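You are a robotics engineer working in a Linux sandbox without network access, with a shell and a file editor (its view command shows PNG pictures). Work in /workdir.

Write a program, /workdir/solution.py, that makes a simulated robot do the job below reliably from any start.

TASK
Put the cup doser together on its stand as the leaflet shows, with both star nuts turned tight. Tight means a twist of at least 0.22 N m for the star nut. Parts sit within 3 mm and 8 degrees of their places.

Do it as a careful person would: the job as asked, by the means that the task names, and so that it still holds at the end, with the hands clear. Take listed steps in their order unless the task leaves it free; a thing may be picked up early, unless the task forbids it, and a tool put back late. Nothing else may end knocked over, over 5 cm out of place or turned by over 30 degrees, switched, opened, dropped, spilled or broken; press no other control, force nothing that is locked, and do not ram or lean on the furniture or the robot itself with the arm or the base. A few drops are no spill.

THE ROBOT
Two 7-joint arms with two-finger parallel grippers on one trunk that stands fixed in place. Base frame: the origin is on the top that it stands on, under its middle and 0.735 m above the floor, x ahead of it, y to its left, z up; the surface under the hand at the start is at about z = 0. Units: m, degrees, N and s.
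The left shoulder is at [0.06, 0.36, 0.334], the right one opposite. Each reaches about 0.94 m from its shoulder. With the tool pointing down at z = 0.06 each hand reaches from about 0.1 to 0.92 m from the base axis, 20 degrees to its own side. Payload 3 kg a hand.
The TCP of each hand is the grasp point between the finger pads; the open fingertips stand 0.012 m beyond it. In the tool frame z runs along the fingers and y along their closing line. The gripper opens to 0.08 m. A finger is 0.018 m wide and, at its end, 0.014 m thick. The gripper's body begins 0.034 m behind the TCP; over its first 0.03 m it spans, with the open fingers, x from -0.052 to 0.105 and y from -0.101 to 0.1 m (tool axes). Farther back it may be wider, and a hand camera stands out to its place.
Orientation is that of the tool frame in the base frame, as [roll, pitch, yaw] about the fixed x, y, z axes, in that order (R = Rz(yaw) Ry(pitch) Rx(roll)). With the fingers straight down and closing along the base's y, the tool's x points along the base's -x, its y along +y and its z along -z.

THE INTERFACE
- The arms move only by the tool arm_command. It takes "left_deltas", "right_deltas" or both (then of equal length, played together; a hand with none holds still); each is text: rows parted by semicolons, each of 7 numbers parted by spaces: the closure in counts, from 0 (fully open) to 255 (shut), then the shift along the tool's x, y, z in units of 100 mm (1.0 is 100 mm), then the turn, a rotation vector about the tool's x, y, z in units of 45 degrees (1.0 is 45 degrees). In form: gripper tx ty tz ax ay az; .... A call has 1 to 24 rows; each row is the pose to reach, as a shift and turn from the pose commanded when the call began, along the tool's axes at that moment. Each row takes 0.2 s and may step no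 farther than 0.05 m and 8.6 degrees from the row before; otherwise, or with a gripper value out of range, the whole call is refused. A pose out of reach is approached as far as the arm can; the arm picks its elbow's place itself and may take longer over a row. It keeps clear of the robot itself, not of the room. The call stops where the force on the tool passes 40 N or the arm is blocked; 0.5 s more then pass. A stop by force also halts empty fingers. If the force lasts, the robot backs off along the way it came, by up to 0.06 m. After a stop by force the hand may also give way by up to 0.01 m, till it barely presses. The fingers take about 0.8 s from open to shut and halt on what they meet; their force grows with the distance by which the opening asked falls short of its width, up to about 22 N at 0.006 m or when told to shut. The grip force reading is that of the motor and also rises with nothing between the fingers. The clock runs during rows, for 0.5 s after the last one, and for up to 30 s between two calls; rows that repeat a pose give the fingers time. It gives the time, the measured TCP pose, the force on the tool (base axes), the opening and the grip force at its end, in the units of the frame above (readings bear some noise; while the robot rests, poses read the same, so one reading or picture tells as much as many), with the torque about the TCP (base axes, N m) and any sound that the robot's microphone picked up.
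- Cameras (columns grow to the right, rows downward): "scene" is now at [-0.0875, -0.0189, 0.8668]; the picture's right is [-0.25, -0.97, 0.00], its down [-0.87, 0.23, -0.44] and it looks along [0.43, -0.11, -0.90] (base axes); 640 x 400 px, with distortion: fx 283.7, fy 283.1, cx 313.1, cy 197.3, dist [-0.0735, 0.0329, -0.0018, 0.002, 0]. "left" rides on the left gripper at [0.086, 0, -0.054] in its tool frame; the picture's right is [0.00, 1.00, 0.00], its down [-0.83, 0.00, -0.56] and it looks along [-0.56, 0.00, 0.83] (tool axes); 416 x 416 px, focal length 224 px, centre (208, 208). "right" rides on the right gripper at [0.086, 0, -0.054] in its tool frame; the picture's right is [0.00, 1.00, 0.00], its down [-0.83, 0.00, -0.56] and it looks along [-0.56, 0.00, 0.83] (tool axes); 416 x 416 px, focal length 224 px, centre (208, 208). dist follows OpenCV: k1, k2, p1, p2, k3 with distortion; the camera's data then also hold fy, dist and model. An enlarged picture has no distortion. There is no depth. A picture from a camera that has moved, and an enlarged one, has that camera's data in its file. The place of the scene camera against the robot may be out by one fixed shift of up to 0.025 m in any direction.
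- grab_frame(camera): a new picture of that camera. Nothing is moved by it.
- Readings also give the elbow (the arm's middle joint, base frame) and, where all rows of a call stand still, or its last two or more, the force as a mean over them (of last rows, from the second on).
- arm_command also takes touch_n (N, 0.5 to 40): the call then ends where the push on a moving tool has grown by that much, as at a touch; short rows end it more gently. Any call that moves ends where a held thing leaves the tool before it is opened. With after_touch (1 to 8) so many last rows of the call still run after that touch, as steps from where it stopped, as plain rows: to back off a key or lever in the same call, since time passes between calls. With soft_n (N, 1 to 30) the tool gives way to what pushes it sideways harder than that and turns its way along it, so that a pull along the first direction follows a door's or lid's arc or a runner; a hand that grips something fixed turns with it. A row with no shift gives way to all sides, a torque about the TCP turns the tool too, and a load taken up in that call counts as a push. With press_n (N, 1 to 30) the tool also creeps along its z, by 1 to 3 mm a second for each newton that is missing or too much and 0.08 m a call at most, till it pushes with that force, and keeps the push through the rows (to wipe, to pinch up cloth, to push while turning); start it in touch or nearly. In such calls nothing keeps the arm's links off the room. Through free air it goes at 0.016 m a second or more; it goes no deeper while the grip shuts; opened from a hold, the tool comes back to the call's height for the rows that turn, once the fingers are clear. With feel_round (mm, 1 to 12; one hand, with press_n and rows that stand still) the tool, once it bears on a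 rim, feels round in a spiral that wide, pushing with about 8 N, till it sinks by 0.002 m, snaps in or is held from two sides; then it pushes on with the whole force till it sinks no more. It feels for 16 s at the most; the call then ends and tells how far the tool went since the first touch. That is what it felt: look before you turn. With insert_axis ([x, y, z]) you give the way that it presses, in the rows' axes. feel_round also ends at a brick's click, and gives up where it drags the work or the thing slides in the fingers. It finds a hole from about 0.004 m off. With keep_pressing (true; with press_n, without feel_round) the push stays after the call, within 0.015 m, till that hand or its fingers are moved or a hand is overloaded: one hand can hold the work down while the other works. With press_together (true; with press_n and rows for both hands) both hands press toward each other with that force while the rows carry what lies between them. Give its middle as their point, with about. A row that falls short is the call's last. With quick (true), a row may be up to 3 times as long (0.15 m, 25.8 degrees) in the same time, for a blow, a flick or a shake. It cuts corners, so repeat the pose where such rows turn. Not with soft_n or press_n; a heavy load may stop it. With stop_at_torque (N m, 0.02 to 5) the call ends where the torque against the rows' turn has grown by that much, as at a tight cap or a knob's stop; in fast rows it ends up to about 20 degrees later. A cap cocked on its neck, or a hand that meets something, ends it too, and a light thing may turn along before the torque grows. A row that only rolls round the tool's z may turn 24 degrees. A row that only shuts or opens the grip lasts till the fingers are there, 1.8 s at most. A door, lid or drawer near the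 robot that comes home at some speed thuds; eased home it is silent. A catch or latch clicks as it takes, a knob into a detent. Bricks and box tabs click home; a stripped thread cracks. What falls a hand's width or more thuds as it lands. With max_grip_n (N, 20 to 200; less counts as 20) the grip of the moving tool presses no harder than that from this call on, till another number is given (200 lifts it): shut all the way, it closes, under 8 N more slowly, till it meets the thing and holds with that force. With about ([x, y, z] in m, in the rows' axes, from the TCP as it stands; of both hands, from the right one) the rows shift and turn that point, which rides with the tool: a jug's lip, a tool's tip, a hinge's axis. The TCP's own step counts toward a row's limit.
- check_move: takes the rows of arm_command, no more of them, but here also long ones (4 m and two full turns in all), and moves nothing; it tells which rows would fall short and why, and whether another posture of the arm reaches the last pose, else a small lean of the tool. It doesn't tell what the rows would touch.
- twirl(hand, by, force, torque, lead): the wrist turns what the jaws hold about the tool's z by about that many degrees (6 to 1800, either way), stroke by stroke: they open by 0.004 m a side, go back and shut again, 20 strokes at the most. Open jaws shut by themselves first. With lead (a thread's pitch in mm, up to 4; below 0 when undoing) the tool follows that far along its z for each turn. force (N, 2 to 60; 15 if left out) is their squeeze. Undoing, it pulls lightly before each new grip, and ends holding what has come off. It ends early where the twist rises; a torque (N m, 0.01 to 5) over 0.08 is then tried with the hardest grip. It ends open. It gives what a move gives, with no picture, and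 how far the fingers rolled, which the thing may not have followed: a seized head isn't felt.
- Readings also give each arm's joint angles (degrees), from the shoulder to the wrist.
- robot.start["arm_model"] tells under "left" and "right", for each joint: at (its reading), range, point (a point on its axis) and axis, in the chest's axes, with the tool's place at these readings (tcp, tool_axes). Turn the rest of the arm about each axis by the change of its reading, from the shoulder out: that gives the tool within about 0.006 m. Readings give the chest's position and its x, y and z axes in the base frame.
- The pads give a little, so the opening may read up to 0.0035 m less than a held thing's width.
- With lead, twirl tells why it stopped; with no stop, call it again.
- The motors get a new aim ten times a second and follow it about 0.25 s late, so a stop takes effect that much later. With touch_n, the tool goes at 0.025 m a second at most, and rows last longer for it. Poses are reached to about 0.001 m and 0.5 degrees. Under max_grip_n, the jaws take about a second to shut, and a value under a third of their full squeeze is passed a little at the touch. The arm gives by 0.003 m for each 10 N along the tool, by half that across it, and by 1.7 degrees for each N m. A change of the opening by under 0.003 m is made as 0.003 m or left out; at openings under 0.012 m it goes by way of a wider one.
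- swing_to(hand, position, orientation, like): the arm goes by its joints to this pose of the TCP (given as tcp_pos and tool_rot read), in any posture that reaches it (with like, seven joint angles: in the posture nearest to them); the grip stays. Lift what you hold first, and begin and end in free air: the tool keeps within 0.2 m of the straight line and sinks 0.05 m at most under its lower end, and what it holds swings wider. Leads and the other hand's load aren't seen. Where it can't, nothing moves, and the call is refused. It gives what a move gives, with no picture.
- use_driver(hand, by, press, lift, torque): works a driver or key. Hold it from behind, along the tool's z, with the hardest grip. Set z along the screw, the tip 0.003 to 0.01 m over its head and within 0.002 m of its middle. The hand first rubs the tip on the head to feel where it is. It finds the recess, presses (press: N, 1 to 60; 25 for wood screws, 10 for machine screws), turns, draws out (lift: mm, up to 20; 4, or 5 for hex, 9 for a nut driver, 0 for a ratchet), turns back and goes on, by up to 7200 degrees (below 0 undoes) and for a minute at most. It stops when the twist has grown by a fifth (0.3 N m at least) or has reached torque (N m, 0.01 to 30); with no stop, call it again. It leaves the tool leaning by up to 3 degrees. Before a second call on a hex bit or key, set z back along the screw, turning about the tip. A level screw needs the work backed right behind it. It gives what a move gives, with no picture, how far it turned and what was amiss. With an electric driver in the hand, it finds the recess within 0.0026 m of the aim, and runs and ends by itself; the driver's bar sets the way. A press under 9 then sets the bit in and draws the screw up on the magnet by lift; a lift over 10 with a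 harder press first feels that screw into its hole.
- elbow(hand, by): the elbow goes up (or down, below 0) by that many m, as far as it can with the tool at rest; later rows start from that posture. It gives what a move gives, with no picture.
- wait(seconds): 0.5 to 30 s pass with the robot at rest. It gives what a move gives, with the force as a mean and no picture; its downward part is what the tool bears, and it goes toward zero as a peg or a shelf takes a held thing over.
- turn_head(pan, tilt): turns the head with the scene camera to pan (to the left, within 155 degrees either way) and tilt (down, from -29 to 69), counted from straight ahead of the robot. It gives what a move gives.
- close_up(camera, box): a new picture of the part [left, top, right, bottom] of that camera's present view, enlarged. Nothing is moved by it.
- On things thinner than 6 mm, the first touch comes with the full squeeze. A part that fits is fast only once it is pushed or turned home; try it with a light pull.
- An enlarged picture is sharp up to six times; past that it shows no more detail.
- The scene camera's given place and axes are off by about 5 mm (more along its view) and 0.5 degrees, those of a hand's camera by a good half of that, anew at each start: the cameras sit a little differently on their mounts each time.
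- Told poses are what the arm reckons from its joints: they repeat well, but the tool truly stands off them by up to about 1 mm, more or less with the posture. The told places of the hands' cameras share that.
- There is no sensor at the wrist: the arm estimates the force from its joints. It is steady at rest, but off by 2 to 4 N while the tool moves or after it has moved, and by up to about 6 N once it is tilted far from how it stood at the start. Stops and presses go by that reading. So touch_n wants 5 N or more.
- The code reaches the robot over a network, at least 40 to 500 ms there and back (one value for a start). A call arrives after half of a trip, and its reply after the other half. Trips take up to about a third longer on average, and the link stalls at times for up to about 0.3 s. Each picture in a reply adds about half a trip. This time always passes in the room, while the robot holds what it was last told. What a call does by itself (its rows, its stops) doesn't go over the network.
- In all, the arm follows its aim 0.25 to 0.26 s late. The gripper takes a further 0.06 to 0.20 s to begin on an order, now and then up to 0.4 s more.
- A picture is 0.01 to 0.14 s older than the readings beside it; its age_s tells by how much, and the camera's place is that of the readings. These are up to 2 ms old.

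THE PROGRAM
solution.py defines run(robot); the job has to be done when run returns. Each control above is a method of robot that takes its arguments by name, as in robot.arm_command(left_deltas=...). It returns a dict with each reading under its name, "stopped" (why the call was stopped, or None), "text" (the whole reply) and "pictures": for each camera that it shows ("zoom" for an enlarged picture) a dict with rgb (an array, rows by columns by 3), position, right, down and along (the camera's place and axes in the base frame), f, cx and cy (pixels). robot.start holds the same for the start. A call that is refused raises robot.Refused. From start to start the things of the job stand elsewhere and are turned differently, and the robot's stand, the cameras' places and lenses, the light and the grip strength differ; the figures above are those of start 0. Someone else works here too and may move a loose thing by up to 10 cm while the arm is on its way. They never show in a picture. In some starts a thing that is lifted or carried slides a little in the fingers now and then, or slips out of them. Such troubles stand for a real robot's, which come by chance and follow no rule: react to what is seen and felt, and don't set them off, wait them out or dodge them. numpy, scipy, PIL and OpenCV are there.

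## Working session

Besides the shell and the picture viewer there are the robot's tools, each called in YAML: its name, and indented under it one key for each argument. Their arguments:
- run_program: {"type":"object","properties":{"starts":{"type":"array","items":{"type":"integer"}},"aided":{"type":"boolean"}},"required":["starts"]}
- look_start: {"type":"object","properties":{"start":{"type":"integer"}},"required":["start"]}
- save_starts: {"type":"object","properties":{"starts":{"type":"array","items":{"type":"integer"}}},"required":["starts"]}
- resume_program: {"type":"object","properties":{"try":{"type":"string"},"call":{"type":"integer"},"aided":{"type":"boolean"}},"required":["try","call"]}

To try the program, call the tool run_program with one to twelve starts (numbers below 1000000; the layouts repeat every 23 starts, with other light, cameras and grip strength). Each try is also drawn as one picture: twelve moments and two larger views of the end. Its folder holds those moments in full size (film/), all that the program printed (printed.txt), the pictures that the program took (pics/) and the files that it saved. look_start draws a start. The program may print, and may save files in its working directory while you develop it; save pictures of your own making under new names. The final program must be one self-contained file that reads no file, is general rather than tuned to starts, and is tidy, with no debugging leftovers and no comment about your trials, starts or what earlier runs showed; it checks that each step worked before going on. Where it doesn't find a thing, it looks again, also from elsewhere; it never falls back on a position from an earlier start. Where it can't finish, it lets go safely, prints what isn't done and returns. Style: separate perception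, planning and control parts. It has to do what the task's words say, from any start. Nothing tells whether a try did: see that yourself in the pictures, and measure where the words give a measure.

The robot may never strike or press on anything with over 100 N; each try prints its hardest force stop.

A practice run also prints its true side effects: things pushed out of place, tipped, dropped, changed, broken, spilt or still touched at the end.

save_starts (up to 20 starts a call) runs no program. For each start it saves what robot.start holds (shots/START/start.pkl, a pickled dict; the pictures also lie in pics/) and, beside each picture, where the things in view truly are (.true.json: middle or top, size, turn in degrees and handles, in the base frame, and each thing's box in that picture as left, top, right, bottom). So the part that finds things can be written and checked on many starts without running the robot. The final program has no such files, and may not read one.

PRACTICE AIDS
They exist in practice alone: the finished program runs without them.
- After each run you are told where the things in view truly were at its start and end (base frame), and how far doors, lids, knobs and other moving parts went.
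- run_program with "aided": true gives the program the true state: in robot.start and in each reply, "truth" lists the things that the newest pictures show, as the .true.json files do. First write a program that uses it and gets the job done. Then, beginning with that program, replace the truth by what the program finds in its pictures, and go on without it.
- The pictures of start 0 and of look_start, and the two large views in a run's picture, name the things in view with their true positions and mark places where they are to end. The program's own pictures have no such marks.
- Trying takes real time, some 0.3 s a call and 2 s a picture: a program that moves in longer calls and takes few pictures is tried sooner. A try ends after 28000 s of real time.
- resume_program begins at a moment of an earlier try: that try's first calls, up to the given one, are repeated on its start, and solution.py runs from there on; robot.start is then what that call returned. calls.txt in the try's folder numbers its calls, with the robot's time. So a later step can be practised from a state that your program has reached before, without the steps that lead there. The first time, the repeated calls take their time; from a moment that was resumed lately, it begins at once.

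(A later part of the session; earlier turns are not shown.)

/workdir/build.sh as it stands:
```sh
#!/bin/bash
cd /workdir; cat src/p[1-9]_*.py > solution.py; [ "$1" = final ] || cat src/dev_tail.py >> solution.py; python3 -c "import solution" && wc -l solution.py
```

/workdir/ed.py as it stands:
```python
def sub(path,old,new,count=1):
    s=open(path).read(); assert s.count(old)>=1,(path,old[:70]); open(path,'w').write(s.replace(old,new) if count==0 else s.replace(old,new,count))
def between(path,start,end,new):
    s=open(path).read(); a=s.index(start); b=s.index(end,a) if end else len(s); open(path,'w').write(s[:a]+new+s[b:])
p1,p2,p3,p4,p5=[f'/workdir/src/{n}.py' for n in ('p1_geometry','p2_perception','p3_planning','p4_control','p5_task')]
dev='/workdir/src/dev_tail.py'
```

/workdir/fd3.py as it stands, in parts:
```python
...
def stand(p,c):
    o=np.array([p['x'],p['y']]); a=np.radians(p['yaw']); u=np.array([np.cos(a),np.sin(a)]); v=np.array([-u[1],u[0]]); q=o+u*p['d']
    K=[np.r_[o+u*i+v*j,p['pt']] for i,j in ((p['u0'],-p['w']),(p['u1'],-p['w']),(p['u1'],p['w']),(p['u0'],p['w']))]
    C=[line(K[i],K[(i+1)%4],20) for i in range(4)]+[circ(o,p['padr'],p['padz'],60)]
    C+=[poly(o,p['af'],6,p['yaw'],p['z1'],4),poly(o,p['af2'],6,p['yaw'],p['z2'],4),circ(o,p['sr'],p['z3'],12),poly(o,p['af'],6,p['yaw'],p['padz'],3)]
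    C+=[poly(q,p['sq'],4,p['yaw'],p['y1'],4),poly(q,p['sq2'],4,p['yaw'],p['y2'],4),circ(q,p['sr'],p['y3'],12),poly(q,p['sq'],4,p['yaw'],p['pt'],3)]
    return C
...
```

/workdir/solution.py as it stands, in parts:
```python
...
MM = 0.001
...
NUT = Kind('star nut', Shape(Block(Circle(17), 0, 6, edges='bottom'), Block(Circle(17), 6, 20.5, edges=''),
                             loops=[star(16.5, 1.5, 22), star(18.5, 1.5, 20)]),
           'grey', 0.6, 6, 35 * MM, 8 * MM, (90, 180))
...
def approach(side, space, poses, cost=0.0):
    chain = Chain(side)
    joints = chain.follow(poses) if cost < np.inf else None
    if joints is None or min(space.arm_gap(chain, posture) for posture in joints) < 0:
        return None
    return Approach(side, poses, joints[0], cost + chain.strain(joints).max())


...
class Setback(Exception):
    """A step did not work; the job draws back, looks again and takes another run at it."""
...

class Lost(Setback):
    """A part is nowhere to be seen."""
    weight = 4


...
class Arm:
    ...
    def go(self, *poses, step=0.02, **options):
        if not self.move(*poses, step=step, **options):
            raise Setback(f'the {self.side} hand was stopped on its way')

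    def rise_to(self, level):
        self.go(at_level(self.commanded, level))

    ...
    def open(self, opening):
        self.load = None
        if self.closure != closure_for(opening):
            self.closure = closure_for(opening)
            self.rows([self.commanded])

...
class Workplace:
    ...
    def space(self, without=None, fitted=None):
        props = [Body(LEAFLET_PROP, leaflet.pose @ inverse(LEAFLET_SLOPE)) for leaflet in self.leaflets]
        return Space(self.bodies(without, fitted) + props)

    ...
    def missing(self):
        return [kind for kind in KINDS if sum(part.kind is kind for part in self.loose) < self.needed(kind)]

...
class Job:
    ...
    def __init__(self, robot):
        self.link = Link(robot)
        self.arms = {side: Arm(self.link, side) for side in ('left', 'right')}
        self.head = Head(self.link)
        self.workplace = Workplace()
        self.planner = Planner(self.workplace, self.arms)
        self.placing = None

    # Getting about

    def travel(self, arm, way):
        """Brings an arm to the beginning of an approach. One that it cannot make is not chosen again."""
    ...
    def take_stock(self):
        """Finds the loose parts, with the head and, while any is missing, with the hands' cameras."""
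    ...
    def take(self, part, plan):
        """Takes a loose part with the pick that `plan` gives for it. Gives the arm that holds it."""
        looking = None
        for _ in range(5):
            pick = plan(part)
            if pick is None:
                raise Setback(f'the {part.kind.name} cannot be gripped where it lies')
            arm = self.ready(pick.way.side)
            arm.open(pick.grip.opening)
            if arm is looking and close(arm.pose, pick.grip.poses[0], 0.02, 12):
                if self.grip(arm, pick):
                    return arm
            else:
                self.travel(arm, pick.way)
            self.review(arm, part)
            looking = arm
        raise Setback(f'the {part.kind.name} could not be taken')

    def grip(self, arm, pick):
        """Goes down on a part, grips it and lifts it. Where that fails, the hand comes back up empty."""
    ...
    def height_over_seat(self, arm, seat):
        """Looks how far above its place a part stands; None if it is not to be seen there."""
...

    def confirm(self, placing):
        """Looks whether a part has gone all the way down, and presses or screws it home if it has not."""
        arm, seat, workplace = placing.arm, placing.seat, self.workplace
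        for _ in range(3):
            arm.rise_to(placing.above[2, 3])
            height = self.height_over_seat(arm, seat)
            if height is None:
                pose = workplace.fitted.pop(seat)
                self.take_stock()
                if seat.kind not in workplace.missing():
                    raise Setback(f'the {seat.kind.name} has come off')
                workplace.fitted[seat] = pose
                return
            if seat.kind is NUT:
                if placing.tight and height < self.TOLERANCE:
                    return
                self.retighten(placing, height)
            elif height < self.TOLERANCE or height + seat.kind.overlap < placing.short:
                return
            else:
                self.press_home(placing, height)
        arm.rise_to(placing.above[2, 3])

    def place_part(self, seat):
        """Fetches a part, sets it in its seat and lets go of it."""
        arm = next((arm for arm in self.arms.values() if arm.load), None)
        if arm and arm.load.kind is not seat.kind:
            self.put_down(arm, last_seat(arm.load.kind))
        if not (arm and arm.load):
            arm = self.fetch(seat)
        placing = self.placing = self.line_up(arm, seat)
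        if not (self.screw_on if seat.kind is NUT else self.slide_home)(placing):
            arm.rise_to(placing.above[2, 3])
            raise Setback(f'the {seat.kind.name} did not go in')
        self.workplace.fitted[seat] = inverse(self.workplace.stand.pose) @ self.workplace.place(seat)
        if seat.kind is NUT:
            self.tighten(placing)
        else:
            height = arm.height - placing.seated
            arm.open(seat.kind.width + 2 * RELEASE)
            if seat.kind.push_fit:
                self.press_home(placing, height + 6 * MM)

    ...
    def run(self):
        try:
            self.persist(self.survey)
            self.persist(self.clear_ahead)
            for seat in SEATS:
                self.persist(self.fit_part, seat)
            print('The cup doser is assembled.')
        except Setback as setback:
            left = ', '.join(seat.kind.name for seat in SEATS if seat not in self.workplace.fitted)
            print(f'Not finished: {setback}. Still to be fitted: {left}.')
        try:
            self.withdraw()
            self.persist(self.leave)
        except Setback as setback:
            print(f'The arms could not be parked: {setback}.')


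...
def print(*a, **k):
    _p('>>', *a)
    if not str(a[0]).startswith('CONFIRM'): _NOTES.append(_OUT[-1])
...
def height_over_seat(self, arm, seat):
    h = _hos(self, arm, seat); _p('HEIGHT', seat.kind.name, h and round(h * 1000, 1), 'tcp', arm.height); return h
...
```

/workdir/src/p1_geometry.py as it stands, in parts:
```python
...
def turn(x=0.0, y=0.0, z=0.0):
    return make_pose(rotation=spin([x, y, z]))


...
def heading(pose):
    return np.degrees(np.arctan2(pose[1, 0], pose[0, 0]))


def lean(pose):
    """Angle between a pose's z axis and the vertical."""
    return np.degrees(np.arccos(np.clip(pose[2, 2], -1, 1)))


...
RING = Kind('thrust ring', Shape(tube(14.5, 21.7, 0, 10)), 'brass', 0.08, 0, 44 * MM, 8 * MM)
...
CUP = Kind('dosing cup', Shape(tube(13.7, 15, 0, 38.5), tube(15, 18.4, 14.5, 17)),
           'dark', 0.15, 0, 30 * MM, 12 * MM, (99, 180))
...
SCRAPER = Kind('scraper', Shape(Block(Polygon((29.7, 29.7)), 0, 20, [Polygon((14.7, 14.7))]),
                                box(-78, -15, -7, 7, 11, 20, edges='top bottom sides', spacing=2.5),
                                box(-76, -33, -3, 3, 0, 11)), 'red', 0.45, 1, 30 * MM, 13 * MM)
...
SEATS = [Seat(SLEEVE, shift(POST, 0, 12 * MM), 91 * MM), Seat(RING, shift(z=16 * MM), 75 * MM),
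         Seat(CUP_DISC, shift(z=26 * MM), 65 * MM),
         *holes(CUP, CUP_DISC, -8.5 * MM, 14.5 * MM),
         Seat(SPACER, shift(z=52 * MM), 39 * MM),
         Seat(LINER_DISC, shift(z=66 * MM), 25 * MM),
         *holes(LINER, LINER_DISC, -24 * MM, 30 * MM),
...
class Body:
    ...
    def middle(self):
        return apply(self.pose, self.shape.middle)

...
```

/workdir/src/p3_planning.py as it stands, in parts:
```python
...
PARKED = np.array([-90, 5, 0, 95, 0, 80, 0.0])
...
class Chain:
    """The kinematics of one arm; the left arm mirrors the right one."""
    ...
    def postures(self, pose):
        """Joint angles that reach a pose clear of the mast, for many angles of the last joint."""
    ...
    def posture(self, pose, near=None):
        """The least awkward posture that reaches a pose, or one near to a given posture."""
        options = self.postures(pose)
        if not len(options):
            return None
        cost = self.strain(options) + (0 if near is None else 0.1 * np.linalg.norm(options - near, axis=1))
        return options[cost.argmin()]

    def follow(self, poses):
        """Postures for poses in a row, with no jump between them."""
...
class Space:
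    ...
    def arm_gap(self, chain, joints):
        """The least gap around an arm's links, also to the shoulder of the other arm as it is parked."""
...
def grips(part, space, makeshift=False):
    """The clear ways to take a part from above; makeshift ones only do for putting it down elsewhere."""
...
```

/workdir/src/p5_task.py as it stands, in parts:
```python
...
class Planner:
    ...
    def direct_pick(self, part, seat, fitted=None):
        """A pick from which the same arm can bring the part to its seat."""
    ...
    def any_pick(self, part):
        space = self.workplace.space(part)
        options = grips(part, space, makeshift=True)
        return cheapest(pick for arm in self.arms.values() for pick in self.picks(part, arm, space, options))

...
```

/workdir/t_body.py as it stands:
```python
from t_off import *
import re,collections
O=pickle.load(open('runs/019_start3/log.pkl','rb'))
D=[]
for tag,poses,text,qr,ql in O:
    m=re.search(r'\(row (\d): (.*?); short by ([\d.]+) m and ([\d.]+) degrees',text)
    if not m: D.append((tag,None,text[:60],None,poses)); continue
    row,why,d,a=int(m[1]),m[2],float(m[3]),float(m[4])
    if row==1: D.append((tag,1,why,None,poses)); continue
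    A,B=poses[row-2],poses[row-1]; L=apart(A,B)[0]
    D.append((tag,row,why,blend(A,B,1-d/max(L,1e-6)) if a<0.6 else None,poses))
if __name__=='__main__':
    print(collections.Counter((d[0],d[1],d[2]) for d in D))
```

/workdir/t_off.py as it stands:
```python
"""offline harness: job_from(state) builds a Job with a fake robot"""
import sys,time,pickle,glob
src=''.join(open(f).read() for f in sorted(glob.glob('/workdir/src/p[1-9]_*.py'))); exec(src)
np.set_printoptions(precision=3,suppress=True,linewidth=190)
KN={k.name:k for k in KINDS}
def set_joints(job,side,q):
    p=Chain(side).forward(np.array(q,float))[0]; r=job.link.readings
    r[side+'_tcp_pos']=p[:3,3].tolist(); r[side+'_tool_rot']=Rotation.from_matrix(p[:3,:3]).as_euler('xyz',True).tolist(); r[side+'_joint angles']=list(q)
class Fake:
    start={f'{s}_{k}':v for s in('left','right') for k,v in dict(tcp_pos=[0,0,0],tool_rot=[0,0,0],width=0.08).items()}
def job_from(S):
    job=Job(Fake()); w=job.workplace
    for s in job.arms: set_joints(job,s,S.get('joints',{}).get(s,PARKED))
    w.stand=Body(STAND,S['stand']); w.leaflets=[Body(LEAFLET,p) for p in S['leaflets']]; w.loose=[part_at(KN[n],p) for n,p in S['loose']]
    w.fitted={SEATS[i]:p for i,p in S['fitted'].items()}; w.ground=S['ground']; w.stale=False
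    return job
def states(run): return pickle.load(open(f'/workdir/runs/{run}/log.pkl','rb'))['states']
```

```bash
cd /workdir && cat src/p2_perception.py; ls runs
```

```text
# --------------------------------------------------------------------------------------
# Perception
# --------------------------------------------------------------------------------------

class Picture:
    """A picture without distortion, with its camera's pose in the base frame."""

    def __init__(self, rgb, pose, focal, centre):
        self.rgb, self.pose, self.focal, self.centre = rgb, pose, focal, np.array(centre)
        self.size = np.array(rgb.shape[1::-1])
        self.smooth = cv2.GaussianBlur(rgb.astype(np.float32), (0, 0), 0.8)
        dx, dy = (cv2.Sobel(self.smooth, cv2.CV_32F, *order, scale=1 / 8) for order in ((1, 0), (0, 1)))
        energy = (dx * dx + dy * dy).sum(2)
        self.noise = max(1.0, 1.5 * np.sqrt(np.median(energy)))
        # Edge direction as a doubled angle, so that the sign of the contrast does not matter.
        self.field = (((dx * dx - dy * dy).sum(2) + 2j * (dx * dy).sum(2))
                      / (energy + (2.5 * self.noise) ** 2)).astype(np.complex64)

    @classmethod
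    def from_reply(cls, data):
        axes = Rotation.from_matrix(np.c_[data['right'], data['down'], data['along']]).as_matrix()
        return cls(np.asarray(data['rgb']), make_pose(data['position'], axes), data['f'],
                   (data['cx'] - 0.5, data['cy'] - 0.5))

    @property
    def eye(self):
        return self.pose[:3, 3]

    def seen_from(self, pose):
        picture = copy.copy(self)
        picture.pose = pose
        return picture

    def reduced(self, point, pixel):
        """This picture, made coarser if a pixel covers less than `pixel` at the point."""
        scale = self.pixel_size(point) / pixel
        if scale > 0.8:
            return self
        rgb = cv2.resize(self.rgb, None, fx=scale, fy=scale, interpolation=cv2.INTER_AREA)
        return Picture(rgb, self.pose, self.focal * scale, (self.centre + 0.5) * scale - 0.5)

    def pixel_size(self, point):
        return max((point - self.eye) @ self.pose[:3, 2], 0.02) / self.focal

    def project(self, points):
        local = apply(inverse(self.pose), points)
        return self.centre + self.focal * local[..., :2] / np.maximum(local[..., 2:], 1e-3)

    def contains(self, pixels, border=2):
        return np.all((pixels > border) & (pixels < self.size - 1 - border), axis=-1)

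    def on_plane(self, pixel, z):
        """Where a pixel's ray meets a level plane."""
        ray = self.pose[:3, :3] @ np.r_[(pixel - self.centre) / self.focal, 1]
        return self.eye + ray * (z - self.eye[2]) / min(ray[2], -1e-3)

    def normals(self, points, directions):
        along = self.project(points + 0.1 * MM * directions) - self.project(points)
        return np.c_[along[:, 1], -along[:, 0]] / (np.hypot(*along.T)[:, None] + 1e-12)

    def unhidden(self, points, bodies, grow=0.5 * MM):
        free = self.contains(self.project(points))
        for body in bodies:
            if free.any():
                local = inverse(body.pose)
                free[free] = ~body.shape.hides(apply(local, points[free]), apply(local, self.eye), grow)
        return free

    def edges(self, body, others=()):
        """The edge points of a body that show, their directions, and their share of all that face the camera."""
        eye = apply(inverse(body.pose), self.eye)
        points, directions = body.shape.edges(eye)
        facing = ~body.shape.hides(points, eye, -0.3 * MM)
        points, directions = apply(body.pose, points[facing]), directions[facing] @ body.pose[:3, :3].T
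        free = self.unhidden(points, others)
        return points[free], directions[free], free.mean()

    def masks(self):
        """For each colour, how well each pixel has it. Glare may be brass or orange."""
        hue, saturation, value = cv2.split(cv2.cvtColor(self.smooth / 255, cv2.COLOR_RGB2HSV))
        green = (hue > 80) & (hue < 185) & (saturation > 0.12) & (value > 0.15)
        level, tint = (np.median(value[green]), np.median(saturation[green])) if green.mean() > 0.02 else (0.5, 0.25)
        strong = (saturation > 0.4) & (value > 0.12)
        dark = (value < 0.62 * level) & ~(strong & ~green)
        glare = 0.4 * ((value > 0.97) & (saturation < 0.45) & ~green)
        masks = {'red': strong & ((hue < 12) | (hue > 340)), 'blue': (saturation > 0.3) & (hue > 195) & (hue < 250),
                 'orange': np.maximum(strong & (hue >= 10) & (hue < 35), glare),
                 'brass': np.maximum(strong & (hue >= 33) & (hue < 75), glare),
                 'dark': dark, 'grey': dark | (saturation < 0.65 * tint),
                 'pale': (saturation < 0.25) & (value > 0.6 * level) & ~(green & (value < 1.2 * level))}
        return {colour: mask.astype(np.float32) for colour, mask in masks.items()}

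    def silhouette(self, body):
        region = np.zeros(self.rgb.shape[:2], np.uint8)
        for block in body.shape.blocks:
            pixels = np.clip(self.project(apply(body.pose, block.surface)), -4000, 4000)
            cv2.fillConvexPoly(region, cv2.convexHull(np.round(pixels).astype(np.int32)), 1)
        return region > 0

    def colour_share(self, body):
        """How much of the area that a part covers has its colour."""
        region = self.silhouette(body)
        return self.masks[body.kind.colour][region].mean() if region.any() else 0.0


def sample(image, pixels):
    pixels = pixels.astype(np.float32)
    return cv2.remap(image, pixels[..., 0], pixels[..., 1], cv2.INTER_LINEAR, borderMode=cv2.BORDER_REPLICATE)


def edge_offsets(picture, pixels, normals, reach):
    """Offsets and strengths of the colour steps that lie across each edge point, within `reach` pixels."""
    steps = np.arange(-reach - 1, reach + 1.01, 0.5)
    across = pixels[:, None] + normals[:, None] * steps[:, None]
    along = np.c_[-normals[:, 1], normals[:, 0]][:, None]
    rows = [sample(picture.smooth, across + k * along) for k in (-1, 0, 1)]
    profile = sum(rows) / 3
    slope = np.linalg.norm(profile[:, 2:] - profile[:, :-2], axis=2)
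    drift = np.linalg.norm(rows[2] - rows[0], axis=2)[:, 2:-2] / 2
    before, here, after = slope[:, :-2], slope[:, 1:-1], slope[:, 2:]
    peak = (here >= before) & (here > after) & (here > 1.2 * picture.noise) & (drift < 0.6 * here)
    offsets = steps[2:-2] + 0.25 * (before - after) / np.minimum(before - 2 * here + after, -1e-6)
    return np.where(peak, offsets, 0), peak * here ** 2 / (here ** 2 + (3 * picture.noise) ** 2)


@dataclass
class Match:
    picture: Picture
    body: Body
    support: float    # how well the picture's edges bear out the model's, from 0 to 1
    shown: float      # the share of the model's edges that is in view

    def colour(self):
        return self.picture.colour_share(self.body)

    @property
    def likely(self):
        """Good enough for a part that is expected there."""
        return self.support > 0.72 - 0.3 * self.shown and self.shown > 0.3 and self.colour > 0.4 * self.body.kind.share

    @property
    def sure(self):
        return self.likely and self.colour > self.body.kind.share

    @property
    def merit(self):
        return self.support * min(1, 0.4 + self.shown) + 0.3 * min(self.colour, 0.5)


@dataclass
class Play:
    """How far a pose may be from the one expected: along and about the given axes, at a pivot."""
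    along: tuple
    about: tuple
    axes: np.ndarray = None
    pivot: np.ndarray = None


def fit(picture, body, play, others=(), expected=None, reach=2 * MM):
    """Moves a body, within its play about the expected pose, until its edges lie on the picture's."""
    expected = body.pose if expected is None else expected
    axes = np.eye(3) if play.axes is None else play.axes
    pivot = apply(inverse(expected), apply(expected, body.shape.middle) if play.pivot is None else play.pivot)
    # The last unknown is the model's scale, as blur makes outlines look a little larger or smaller.
    stiffness = 1 / np.r_[play.along, play.about, 0.1 * MM / body.shape.radius] ** 2
    pixel = picture.pixel_size(body.middle)
    tolerance, noise = max(0.9, 0.35 * MM / pixel), max(1.0, 0.4 * MM / pixel)
    pose, scale, support, shown = body.pose, 0.0, 0.0, 0.0
    for width in (max(2.5, reach / pixel), max(2.5, reach / pixel / 2), max(2, 2 * tolerance)):
        points, directions, shown = picture.edges(body.moved(pose), others)
        if len(points) < 12:
            return Match(picture, body.moved(pose), 0.0, 0.0)
        local, normals = apply(inverse(pose), points) - pivot, picture.normals(points, directions)
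        origin = picture.project(apply(pose, pivot + local * (1 + scale)))
        offsets, strengths = edge_offsets(picture, origin, normals, width)
        for window in np.geomspace(width, max(tolerance, width / 3), 4):
            centre = apply(pose, pivot)
            arms = local @ pose[:3, :3].T * (1 + scale)
            pixels = picture.project(centre + arms)
            gaps = offsets - ((pixels - origin) * normals).sum(1)[:, None]
            weights = strengths / (1 + (gaps / window) ** 2) ** 2
            nearest = np.arange(len(gaps)), weights.argmax(1)
            gaps, weights = gaps[nearest], weights[nearest]
            depth = (centre + arms - picture.eye) @ picture.pose[:3, 2]
            gradient = (np.c_[picture.focal * normals, -((pixels - picture.centre) * normals).sum(1)]
                        @ picture.pose[:3, :3].T / depth[:, None])
            jacobian = np.c_[gradient @ axes, np.radians(np.cross(arms, gradient)) @ axes, (gradient * arms).sum(1)]
            error = np.r_[(centre - apply(expected, pivot)) @ axes, rotation_vector(pose @ inverse(expected)) @ axes, scale]
            weighted = jacobian.T * weights / noise ** 2
            step = np.linalg.solve(weighted @ jacobian + np.diag(stiffness), weighted @ gaps - stiffness * error)
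            pose = make_pose(centre + axes @ step[:3], spin(axes @ step[3:6])) @ shift(*-centre) @ pose
            scale += step[6]
        support = (strengths * np.exp(-0.5 * ((offsets - (jacobian @ step + ((pixels - origin) * normals).sum(1))[:, None])
                                              / tolerance) ** 2)).max(1).mean()
    return Match(picture, body.moved(pose), support, shown)


def sweep(picture, body, reach, others=()):
    """Slides a body's edges over the picture by up to `reach` pixels; gives the score of each shift."""
    points, directions, _ = picture.edges(body, others)
    scores = np.zeros((2 * reach + 1,) * 2, np.float32)
    if len(points) < 12:
        return scores
    chosen = np.linspace(0, len(points) - 1, min(len(points), 110)).astype(int)
    points, normals = points[chosen], picture.normals(points[chosen], directions[chosen])
    field = np.pad(picture.field, reach)
    for (u, v), wanted in zip(np.round(picture.project(points)).astype(int), (normals @ [1, -1j]) ** 2):
        scores += (field[v:v + 2 * reach + 1, u:u + 2 * reach + 1] * np.complex64(wanted)).real
    return scores / len(points)


def best_shifts(picture, body, reach, least, others=()):
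    """The level shifts of a body at which its edges match best, as (score, body) pairs."""
    scores = sweep(picture, body, reach, others)
    peaks = np.argwhere((scores >= cv2.dilate(scores, np.ones((9, 9)))) & (scores > least))
    middle = body.middle
    return [(scores[v, u], body.moved(shift(*picture.on_plane(picture.project(middle) + (u - reach, v - reach), middle[2])
                                            - middle) @ body.pose)) for v, u in peaks]


ON_TABLE = Play((0.02, 0.02, 1.5 * MM), (0.3, 0.3, 20))
UNDER_HAND = Play((0.02, 0.02, 0.5 * MM), (0.2, 0.2, 20))


def rest_poses(kind, tilt):
    """The poses at the origin in which a part with that tilt looks different."""
    repeats = 1 if tilt % 180 else kind.symmetry
    yaws = np.arange(0, 360 / repeats, np.degrees(3.5 * MM / kind.shape.radius)) if repeats else [0]
    return [grounded(kind, turn(z=yaw) @ turn(y=tilt)) for yaw in yaws]


def anywhere(place, slack):
    return np.hypot(place[0] - 0.1, max(abs(place[1]) - 0.36, 0)) < 0.9 + slack and place[0] > -0.15 - slack


def search(picture, kind, rests, wanted=anywhere, others=(), cell=0.07, play=ON_TABLE):
    """Looks all over a picture for a kind of thing in any of its rest poses, at places that are `wanted`."""
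    reach = max(8, int(cell * picture.focal))
    colour = cv2.integral(picture.masks[kind.colour])
    found = []
    for pixel in itertools.product(*(np.arange(reach, size + reach, 2 * reach) for size in picture.size)):
        pixel = np.minimum(pixel, picture.size - reach)
        place = picture.on_plane(pixel, apply(rests[0], kind.shape.middle)[2])
        extent = kind.shape.radius / picture.pixel_size(place)
        (u0, v0), (u1, v1) = np.clip([pixel - reach - extent / 2, pixel + reach + extent / 2], 0, picture.size).astype(int)
        coloured = colour[v1, u1] - colour[v0, u1] - colour[v1, u0] + colour[v0, u0]
        if coloured < 0.08 * extent ** 2 or not wanted(place, 1.5 * cell * np.linalg.norm(place - picture.eye)):
            continue
        for rest in rests:
            middle = apply(rest, kind.shape.middle)
            body = part_at(kind, shift(*picture.on_plane(pixel, middle[2]) - middle) @ rest)
            found += best_shifts(picture, body, reach, 0.27)
    matches, tried = [], []
    for _, body in sorted(found, key=lambda pair: -pair[0]):
        crowded = sum(np.linalg.norm(body.middle - middle) < kind.shape.radius / 2 for middle in tried) >= 3
        if not crowded and wanted(body.middle, 0) and picture.colour_share(body) > 0.7 * kind.share:
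            tried.append(body.middle)
            matches.append(fit(picture, body, play, others))
    return [match for match in matches if match.sure]


def overlap(a, b):
    """Whether two bodies claim the same room."""
    distance = np.linalg.norm(a.middle - b.middle)
    if distance > a.shape.radius + b.shape.radius:
        return False
    return distance < min(a.shape.radius, b.shape.radius) / 2 or any(
        one.shape.distance(apply(inverse(one.pose), np.vstack([other.surface, other.middle])), 0) < -3 * MM
        for one, other in ((a, b), (b, a)))


def explained(match, body):
    """Whether a match claims the room of a body, or much of the same part of the picture."""
    if np.linalg.norm(match.body.middle - body.middle) > 0.1 + body.shape.radius:
        return False
    return overlap(match.body, body) or match.picture.silhouette(body)[match.picture.silhouette(match.body)].mean() > 0.4


def best_apart(matches, taken=()):
    """Keeps, of the matches that exclude each other, the one that is best borne out."""
    kept = []
    for match in sorted(matches, key=lambda match: -match.merit):
        if not (any(overlap(match.body, body) for body in taken) or any(explained(match, other.body) for other in kept)):
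            kept.append(match)
    return kept


def find_parts(pictures, others, kinds, tumbled=False):
    return best_apart([match for picture in pictures for kind in kinds for tilt in (kind.tumbles if tumbled else [0])
                       for match in search(picture, kind, rest_poses(kind, tilt), others=others)], others)


def locate(picture, body, play, others=(), reach=0.015, poses=None):
    """Finds a body that is expected within `reach` of its pose, or of one of several poses."""
    coarse = picture.reduced(body.middle, 0.6 * MM)
    pixels = int(reach / coarse.pixel_size(body.middle)) + 1
    shifts = [pair for pose in poses or [body.pose] for pair in best_shifts(coarse, body.moved(pose), pixels, 0.1, others)]
    starts = [body] + [start for _, start in sorted(shifts, key=lambda pair: -pair[0])[:12 if poses else 3]
                       if not close(start.pose, body.pose, 1.5 * MM, 0.5)]
    return max((fit(picture, start, play, others) for start in starts), key=lambda match: match.support)


def find_stand(overview):
    """Finds the stand by its round pad, then by the whole of it."""
    pads = best_apart(search(overview, Kind('pad', Shape(STAND.blocks[1]), 'pale', 0.4), [np.eye(4)]))
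    matches = []
    for pad in pads[:6]:
        turned = [Body(STAND, shift(*pad.body.pose[:3, 3]) @ turn(z=angle)) for angle in range(0, 360, 3)]
        best = max(turned, key=lambda body: sweep(overview, body, 1).max())
        matches.append(fit(overview, best, Play((0.02, 0.02, 0.01), (0.3, 0.3, 20))))
    return max((match for match in matches if match.support > 0.45), key=lambda match: match.support, default=None)


def find_leaflets(overview):
    rests = [turn(z=angle) @ LEAFLET_SLOPE for angle in range(-40, 41, 4)]
    matches = search(overview, Kind('leaflet', LEAFLET, 'pale', 0.7), rests, play=Play((0.05, 0.05, 0.005), (1, 1, 20)))
    return [match.body for match in best_apart(matches) if match.support > 0.5]


def calibrate(views, stand):
    """From matches of the stand seen from several sides: how the camera sits on its mount, and the stand's pose."""
    samples = []
    for view in views:
        points, directions, _ = view.picture.edges(view.body)
        samples.append((view.picture, apply(inverse(view.body.pose), points), view.picture.project(points),
                        view.picture.normals(points, directions)))

    def unpack(x):
        return (make_pose(x[:3] * MM, spin(x[3:6])),
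                make_pose(stand.pose[:3, 3] * (1, 1, 0) + x[6:9] * MM, spin(x[9:12]) @ spin([0, 0, heading(stand.pose)])))

    def residuals(x):
        mount, pose = unpack(x)
        gaps = [((picture.project(apply(picture.pose @ inverse(picture.pose @ mount) @ pose, points)) - pixels)
                 * normals).sum(1) for picture, points, pixels, normals in samples]
        return np.concatenate(gaps + [x / (3, 3, 4, 0.4, 0.4, 0.4, 50, 50, 0.05, 0.03, 0.03, 20)])

    mount, pose = unpack(least_squares(residuals, np.zeros(12)).x)
    return mount, stand.moved(pose)
002_start0
003_start8
004_start10
005_start8
006_start8
007_start0
007_start1
007_start10
007_start11
007_start2
007_start3
007_start4
007_start5
007_start6
007_start7
007_start8
007_start9
008_start8
009_start8
010_start8
011_start8
012_start8
013_start8
014_start8
015_start3
015_start8
016_start8
017_start0
017_start3
017_start5
017_start8
018_start3
019_start3
```

```bash
cd /workdir && tail -n 1 runs/017_start*/dev.txt && python3 - <<'E'
from ed import *
between(p5,'''    def confirm(self, placing):''','''    def place_part(self, seat):''','''    def hover(self, placing):
        """Brings the hand that placed a part back above it."""
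        arm = placing.arm
        if np.hypot(*(arm.pose - placing.above)[:2, 3]) < 0.03:
            return arm.rise_to(placing.above[2, 3])
        way = approach(arm.side, self.workplace.space(), [placing.above])
        if way is None:
            raise Setback(f'the {arm.side} hand cannot get back to the {placing.seat.kind.name}')
        return self.travel(arm, way)

    def inspect(self, placing):
        """How far above its place a placed part stands. One that is not seen there is looked for on the table."""
        seat, workplace = placing.seat, self.workplace
        self.hover(placing)
        height = self.height_over_seat(placing.arm, seat)
        if height is None:
            pose = workplace.fitted.pop(seat)
            self.take_stock()
            if seat.kind not in workplace.missing():
                raise Setback(f'the {seat.kind.name} has come off')
            workplace.fitted[seat] = pose
            self.hover(placing)
            height = self.height_over_seat(placing.arm, seat)
        return height

    def confirm(self, placing):
        """Looks whether a part has gone all the way down, and presses or screws it home if it has not."""
        kind = placing.seat.kind
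        for repairs_left in (3, 2, 1, 0):
            height = self.inspect(placing)
            if height is None and (placing.tight or kind is not NUT or not repairs_left):
                return self.doubts.append(f'the {kind.name} was not seen in its place')
            height = height or 0
            down = height < self.TOLERANCE or height + kind.overlap < placing.short
            if down and (placing.tight or kind is not NUT):
                return None
            if repairs_left:
                (self.retighten if kind is NUT else self.press_home)(placing, height)
        if down or height > 2 * self.TOLERANCE:
            raise Lost(f'the {kind.name} does not go home')
        return self.doubts.append(f'the {kind.name} may stand {height / MM:.0f} mm too high')

''')
sub(p5,'''        self.placing = None

''','''        self.placing = None
        self.doubts = []

''')
sub(p5,'''            print('The cup doser is assembled.')
''','''            print(f'All is fitted, but {" and ".join(self.doubts)}.' if self.doubts else 'The cup doser is assembled.')
''')
sub(p4,'''class Lost(Setback):
    """A part is nowhere to be seen."""
''','''class Lost(Setback):
    """A step did not work, even after all that could be done about it."""
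''')
for p in (p4,p5): sub(p,'Lost','Failure',0)
sub(p5,'''                    arm.open(pick.grip.opening)
        arm.go(near, above)
''','''                    arm.open(pick.grip.opening)
                else:
                    self.planner.dead_ends.append((arm, above))
        else:
            self.planner.dead_ends.append((arm, above))
        arm.go(near, above)
''')
E
./build.sh; grep -n "Failure" solution.py
```

```text
==> runs/017_start0/dev.txt <==
[335] END real 570 cpu 109

==> runs/017_start3/dev.txt <==
[227] END real 365 cpu 105

==> runs/017_start5/dev.txt <==
[570] END real 1374 cpu 158

==> runs/017_start8/dev.txt <==
[570] END real 1603 cpu 128
2153 solution.py
1096:class Failure(Setback):
1790:                raise Failure(f'no {seat.kind.name} was found')
1954:            raise Failure(f'the {kind.name} does not go home')
```

```bash
cd /workdir && cat > t_feas.py <<'E'
exec(open('t_off.py').read())
for run,kind in (('017_start3',RING),('017_start0',CUP),('017_start5',SCRAPER)):
    S=states(run); k=sorted(S)[-1]; s=S[k]; job=job_from(s); seat=SEATS[s['seat']]
    for side in job.arms: set_joints(job,side,PARKED)
    for part in [p for p in job.workplace.loose if p.kind is kind]:
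        t=time.time(); d=job.planner.direct_pick(part,seat); a=None if d else job.planner.any_pick(part)
        print(run,s['seat'],part.kind.name,part.middle,'direct',d and (d.way.side,round(d.cost,1),d.way.posture.round()),'any',a and (a.way.side,round(a.cost,1),a.way.posture.round(),round(180-lean(a.grip.poses[-1]))),round(time.time()-t,1))
E
python3 t_feas.py
```

```text
017_start3 1 thrust ring [0.022 0.219 0.005] direct None any None 0.5
017_start0 6 dosing cup [ 0.212 -0.059  0.019] direct ('left', np.float64(10.9), array([ 71.,   7.,  -0., 148.,   0.,  25., -50.])) any None 0.5
017_start0 6 dosing cup [0.593 0.1   0.019] direct ('right', np.float64(17.5), array([ 40.,  42.,   1.,  89.,  -1.,  49., -48.])) any None 0.3
017_start0 6 dosing cup [0.122 0.216 0.019] direct None any ('right', np.float64(7.7), array([ 70.,  21.,  13., 145.,  -0., -13., -10.]), 28) 0.7
017_start5 17 scraper [0.534 0.195 0.01 ] direct None any None 0.3
```

```bash
cd /workdir && cat t_body4.py | head -40; cat > t_feas2.py <<'E'
exec(open('t_off.py').read())
for run,kind in (('017_start3',RING),('017_start5',SCRAPER)):
    S=states(run); k=sorted(S)[-1]; s=S[k]; job=job_from(s); seat=SEATS[s['seat']]
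    for side in job.arms: set_joints(job,side,PARKED)
    w=job.workplace
    print('stand',w.stand.pose[:2,3],heading(w.stand.pose),'leaflets',[(l.pose[:3,3],heading(l.pose)) for l in w.leaflets])
    for part in [p for p in w.loose if p.kind is kind]:
        sp=w.space(part); G=grips(part,sp,True)
        print(run,part.middle,heading(part.pose),len(G),[(p.kind.name,p.middle[:2]) for p in w.loose if p is not part and np.linalg.norm(p.middle-part.middle)<0.2])
        for g in G:
            t=g.poses[-1]; out=[]
            for side in job.arms:
                ch=Chain(side); J=ch.follow(g.poses)
                out.append((side,[len(ch.postures(p)) for p in g.poses],None if J is None else [round(sp.arm_gap(ch,q),3) for q in J]))
            print(' ',round(heading(t)),round(180-lean(t)),t[:3,2],round(g.cost,1),out)
E
python3 t_feas2.py
```

```text
from t_body import *
space=Space([Body(TRUNK,np.eye(4))]); ch=Chain('right'); hand=hand_at(0.05)
def ok(p):
    if space.tool_gap(p,[hand])<0.003: return False
    q=ch.posture(p)
    return q is not None and space.arm_gap(ch,q)>0
bad=[];cons=[]
for tag,row,why,pose,poses in D:
    if pose is None or row<2 or 'meet' not in why: continue
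    u=poses[row-1][:3,3]-poses[row-2][:3,3]; u/=np.linalg.norm(u)
    if ok(shift(*u*0.002)@pose):
        k=next(k for k in range(4,400,4) if not ok(shift(*u*k*0.001)@pose))
        cam=apply(pose,CAMERA)
        bad.append((tag,row,why[-9:],k,pose[:3,3].round(3),round(heading(pose@turn(y=180))),round(180-lean(pose)),ch.posture(pose).round()))
print(len(bad))
for b in sorted(bad,key=lambda b:b[:3]): 
    if b[3]>4: print(*b)
stand [0.339 0.06 ] -89.66161204622983 leaflets [(array([0.516, 0.05 , 0.003]), np.float64(0.49166488684858994))]
017_start3 [0.022 0.219 0.005] 0.0 1 [('star nut', array([0.178, 0.262])), ('dosing cup', array([0.175, 0.145]))]
  -75 28 [-0.122  0.453 -0.883] 17.2 [('left', [24, 0, 0], None), ('right', [32, 0, 0], None)]
stand [0.39 0.11] -90.11519360705826 leaflets [(array([0.587, 0.089, 0.001]), np.float64(-1.1616210511951137))]
017_start5 [0.534 0.195 0.01 ] -67.5998153755347 0 []
```

```bash
cd /workdir && ls runs/017_start5 runs/017_start5/film runs/017_start3/film
```

```text
runs/017_start3/film:
00_0s.png
01_18s.png
02_42s.png
03_95s.png
04_113s.png
05_146s.png
06_164s.png
07_197s.png
08_231s.png
09_271s.png
10_320s.png
11_374s.png

runs/017_start5:
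calls.txt
dev.txt
film
film.png
log.pkl
pics
printed.txt
solution.py

runs/017_start5/film:
00_0s.png
01_45s.png
02_113s.png
03_150s.png
04_219s.png
05_312s.png
06_451s.png
07_630s.png
08_865s.png
09_1017s.png
10_1192s.png
11_1374s.png
```

View /workdir/runs/017_start5/film.png

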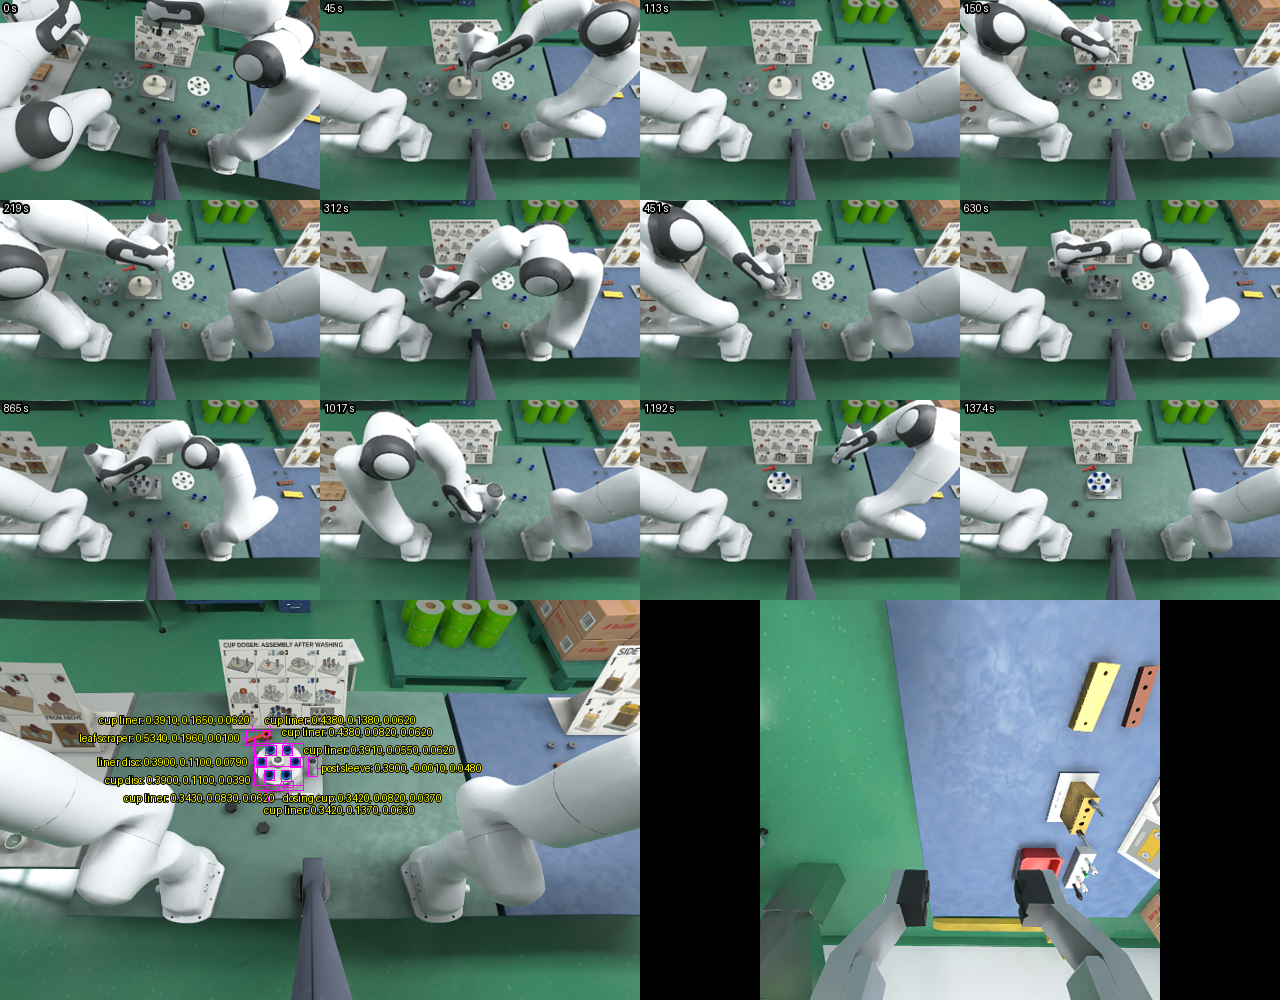

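View /workdir/runs/017_start3/film.png

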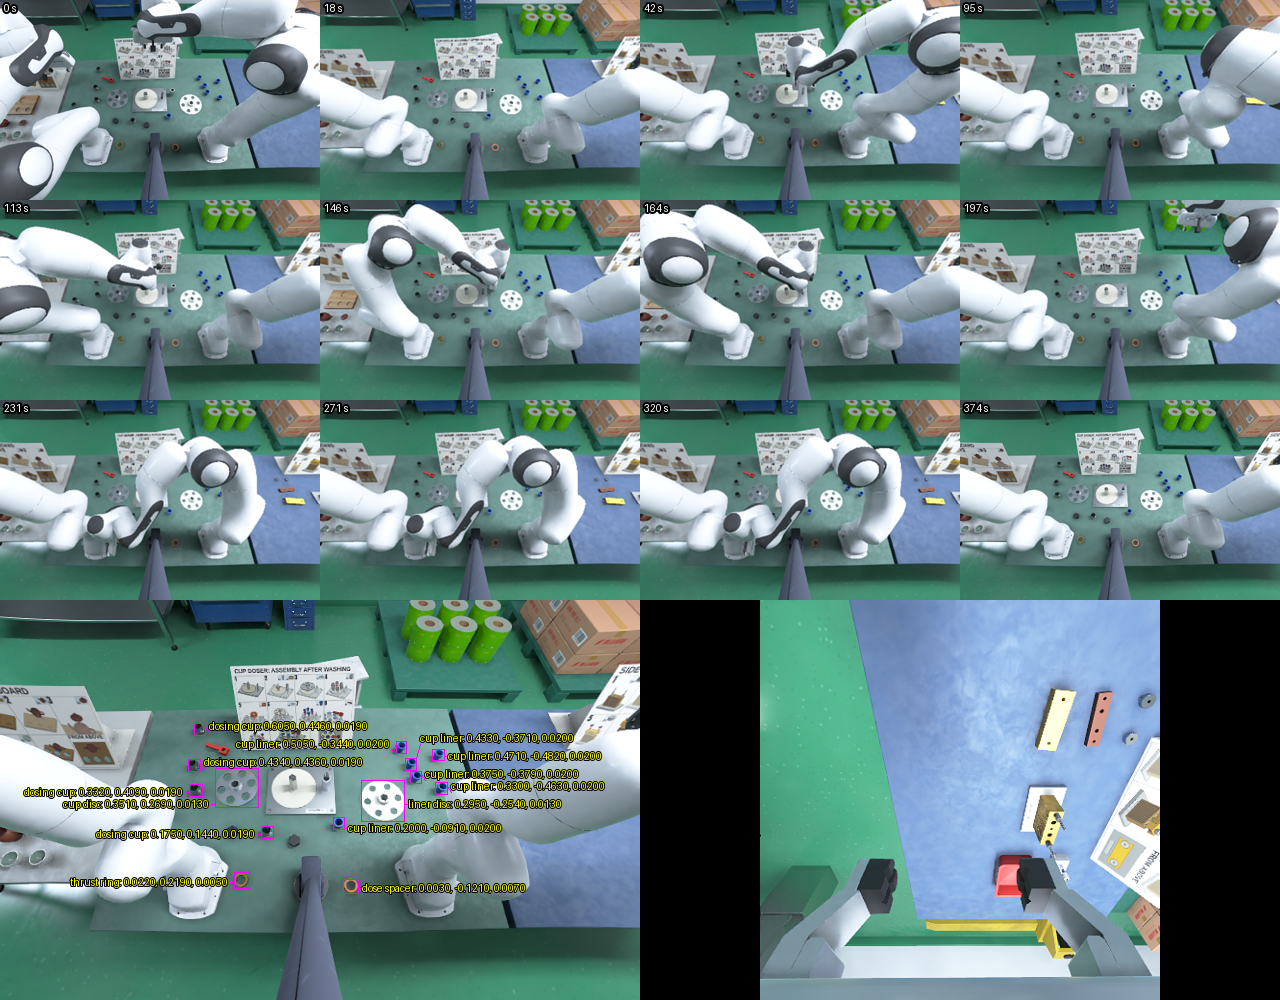

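```bash
cd /workdir && cat t_body.py; cat exp5_tail.py; cat runs/018_start3/printed.txt | head -30 | cut -c1-400; ls runs/019_start3
```

```text
from t_off import *
import re,collections
O=pickle.load(open('runs/019_start3/log.pkl','rb'))
D=[]
for tag,poses,text,qr,ql in O:
    m=re.search(r'\(row (\d): (.*?); short by ([\d.]+) m and ([\d.]+) degrees',text)
    if not m: D.append((tag,None,text[:60],None,poses)); continue
    row,why,d,a=int(m[1]),m[2],float(m[3]),float(m[4])
    if row==1: D.append((tag,1,why,None,poses)); continue
    A,B=poses[row-2],poses[row-1]; L=apart(A,B)[0]
    D.append((tag,row,why,blend(A,B,1-d/max(L,1e-6)) if a<0.6 else None,poses))
if __name__=='__main__':
    print(collections.Counter((d[0],d[1],d[2]) for d in D))

import pickle, time
def check(arm, poses):
    start = inverse(arm.commanded)
    steps = [np.r_[(start @ pose)[:3, 3] / 0.1, rotation_vector(start @ pose) / 45] for pose in poses]
    text = ';'.join(f'{arm.closure} ' + ' '.join(f'{number:.5f}' for number in step) for step in steps)
    return arm.link.robot.check_move(**{f'{arm.side}_deltas': text})['text']
def run(robot):
    job = Job(robot); L, R = job.arms['left'], job.arms['right']
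    job.park(L, R)
    R.open(0.05)
    out = []; t = time.time()
    def probe(tag, poses):
        out.append((tag, poses, check(R, poses), R.joints, L.joints))
    for yaw in range(-180, 180, 30):
        D = pointing_down(yaw)
        q = R.chain.posture(shift(0.36, 0.0, 0.25) @ D)
        try: job.swing(R, q); R.straighten(q)
        except Setback as e: print(yaw, e); continue
        for z in (0.01, 0.06, 0.115, 0.16):
            for a in (-70, -45, -20, 0, 25):
                s = (0.06, 0.36) + 0.28 * unit(a)
                probe('other', [shift(0.34, s[1], z) @ D, shift(*s, z) @ D, shift(0.06, 0.36, z) @ D])
            for x in (0.0, 0.05, 0.1):
                probe('other', [shift(0.3, 0.16, z) @ D, shift(x, 0.16, z) @ D, shift(x, 0.36, z) @ D])
            for a in (-70, -45, -20, 0, 25, 50):
                s = 0.23 * unit(a)
                probe('mast', [shift(0.3, s[1], z) @ D, shift(*s, z) @ D, shift(0, 0, z) @ D])
            for x in (0.0, 0.05):
                probe('mast', [shift(0.3, 0.16, z) @ D, shift(x, 0.16, z) @ D, shift(x, 0, z) @ D])
        for tilt in (-40, -20, 0, 20):
            D = pointing_down(yaw, tilt)
            for z in (0.01, 0.115):
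                for a in (-40, 0, 40, 70):
                    s = (0.06, -0.36) + 0.36 * unit(a)
                    probe('own', [shift(0.4, s[1], 0.2) @ D, shift(*s, z) @ D, shift(0.06, -0.36, z) @ D])
    print(time.time() - t)
    pickle.dump(out, open('log.pkl', 'wb'))
5.483694076538086 [ -4.9 -13.8  55.8 140.8  15.3  48.3  39.9]
calls.txt
film
film.png
log.pkl
pics
printed.txt
solution.py
```

```bash
cd /workdir && cat > t_body5.py <<'E'
from t_body import *
T=collections.defaultdict(dict)
for tag,row,why,pose,poses in D:
    if tag=='other' and abs(poses[1][1,3]-0.16)<1e-6 and abs(poses[0][0,3]-0.3)<1e-6:
        yaw=round(heading(poses[0]@turn(y=180)))
        T[(round(poses[1][0,3],2),round(poses[1][2,3],3))][yaw]=(f'{pose[1,3]:.3f}' if row==3 and pose is not None else f'r{row}')+why[-5:]
for k in sorted(T): print(k,T[k])
print(collections.Counter(d[2] for d in D))
print([o[2] for o in O if 'another' in o[2]][:2]); print([o[2] for o in O if 'lean' in o[2]][:2])
E
python3 t_body5.py
```

```text
(np.float64(0.0), np.float64(0.01)) {-180: 'r2 body', -150: 'r2 body', -120: 'r2 body', -90: 'r2 body', -60: 'r2 body', -30: 'r2 body', 0: 'r2 body', 30: 'r2 body', 60: 'r2 body', 90: 'r2 body', 120: 'r2 body', 150: 'r2 body'}
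(np.float64(0.0), np.float64(0.06)) {-180: 'r2 body', -150: 'r2 body', -120: 'r2 body', -90: 'r2 body', -60: 'r2 body', -30: 'r2 body', 0: 'r2 body', 30: 'r2 body', 60: 'r2 body', 90: 'r2 body', 120: 'r2 body', 150: 'r2 body'}
(np.float64(0.0), np.float64(0.115)) {-180: 'r2 body', -150: 'r2 body', -120: 'r2 body', -90: 'r2 body', -60: 'r2 body', -30: 'r2 body', 0: 'r2 body', 30: 'r2 body', 60: 'r2 body', 90: 'r2 body', 120: 'r2 body', 150: 'r2 body'}
(np.float64(0.0), np.float64(0.16)) {-180: 'r2 body', -150: 'r2 body', -120: 'r2 body', -90: 'r1 body', -60: 'r2 body', -30: 'r2 body', 0: 'r2 body', 30: 'r2 body', 60: 'r2 body', 90: 'r2 body', 120: 'r2 body', 150: 'r2 body'}
(np.float64(0.05), np.float64(0.01)) {-180: 'r2 body', -150: '0.170 body', -120: '0.161 body', -90: 'r2 body', -60: 'r2 body', -30: 'r2 body', 0: 'r2 body', 30: '0.171 body', 60: '0.199 body', 90: '0.205 body', 120: '0.197 body', 150: '0.164 body'}
(np.float64(0.05), np.float64(0.06)) {-180: 'r2 body', -150: '0.170 body', -120: '0.160 body', -90: 'r2 body', -60: 'r2 body', -30: 'r2 body', 0: 'r2 body', 30: '0.171 body', 60: '0.199 body', 90: '0.205 body', 120: '0.204 body', 150: '0.164 body'}
(np.float64(0.05), np.float64(0.115)) {-180: 'r2 body', -150: '0.184 body', -120: '0.200r arm', -90: 'r2 body', -60: 'r2 body', -30: 'r2 body', 0: 'r2 body', 30: '0.183 body', 60: '0.232r arm', 90: '0.237r arm', 120: '0.215 body', 150: '0.172 body'}
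(np.float64(0.05), np.float64(0.16)) {-180: '0.189r arm', -150: '0.195r arm', -120: '0.214r arm', -90: 'r1 body', -60: 'r2 body', -30: 'r2 body', 0: '0.187r arm', 30: '0.196r arm', 60: '0.239r arm', 90: '0.236r arm', 120: '0.230 body', 150: '0.207r arm'}
(np.float64(0.1), np.float64(0.01)) {-180: '0.160 body', -150: '0.162 body', -120: '0.191 body', -90: 'r2 body', -60: 'r2 body', -30: '0.191 body', 0: '0.160 body', 30: '0.163 body', 60: '0.202 body', 90: '0.207 body', 120: '0.207 body', 150: '0.183 body'}
(np.float64(0.1), np.float64(0.06)) {-180: '0.160 body', -150: '0.162 body', -120: '0.194 body', -90: 'r2 body', -60: 'r2 body', -30: '0.191 body', 0: '0.160 body', 30: '0.163 body', 60: '0.202 body', 90: '0.207 body', 120: '0.207 body', 150: '0.187 body'}
(np.float64(0.1), np.float64(0.115)) {-180: '0.166 body', -150: '0.170 body', -120: '0.205 body', -90: 'r2 body', -60: 'r2 body', -30: '0.199 body', 0: '0.167 body', 30: '0.169 body', 60: '0.205 body', 90: '0.236r arm', 120: '0.237r arm', 150: '0.197 body'}
(np.float64(0.1), np.float64(0.16)) {-180: '0.200r arm', -150: '0.197r arm', -120: '0.222r arm', -90: 'r1 body', -60: 'r2 body', -30: '0.227r arm', 0: '0.200r arm', 30: '0.197r arm', 60: '0.225r arm', 90: '0.235r arm', 120: '0.235r arm', 150: '0.221r arm'}
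Counter({"the arm would meet the robot's body": 766, 'joint 4 at its end (1 is at the shoulder)': 160, 'the arm would meet the other arm': 155, 'joint 4, 7 at its end (1 is at the shoulder)': 18, 'joint 4, 6 at its end (1 is at the shoulder)': 16, 'the arm is stretched': 11, 'joint 1, 4 at its end (1 is at the shoulder)': 7, 'joint 2, 7 at its end (1 is at the shoulder)': 7, 'joint 2, 4 at its end (1 is at the shoulder)': 4, 'joint 5 at its end (1 is at the shoulder)': 2, 'joint 4, 5 at its end (1 is at the shoulder)': 2, "the arm can't take that pose from this posture": 1, 'joint 3, 7 at its end (1 is at the shoulder)': 1, 'joint 1, 5 at its end (1 is at the shoulder)': 1, 'joint 3, 4 at its end (1 is at the shoulder)': 1})
["right hand would fall short: row 3 (row 3: the arm would meet the robot's body; short by 0.14 m and 0.0 degrees; another posture of the arm reaches the last pose)", "right hand would fall short: row 3 (row 3: the arm would meet the robot's body; short by 0.139 m and 0.0 degrees; another posture of the arm reaches the last pose)"]
[]
```

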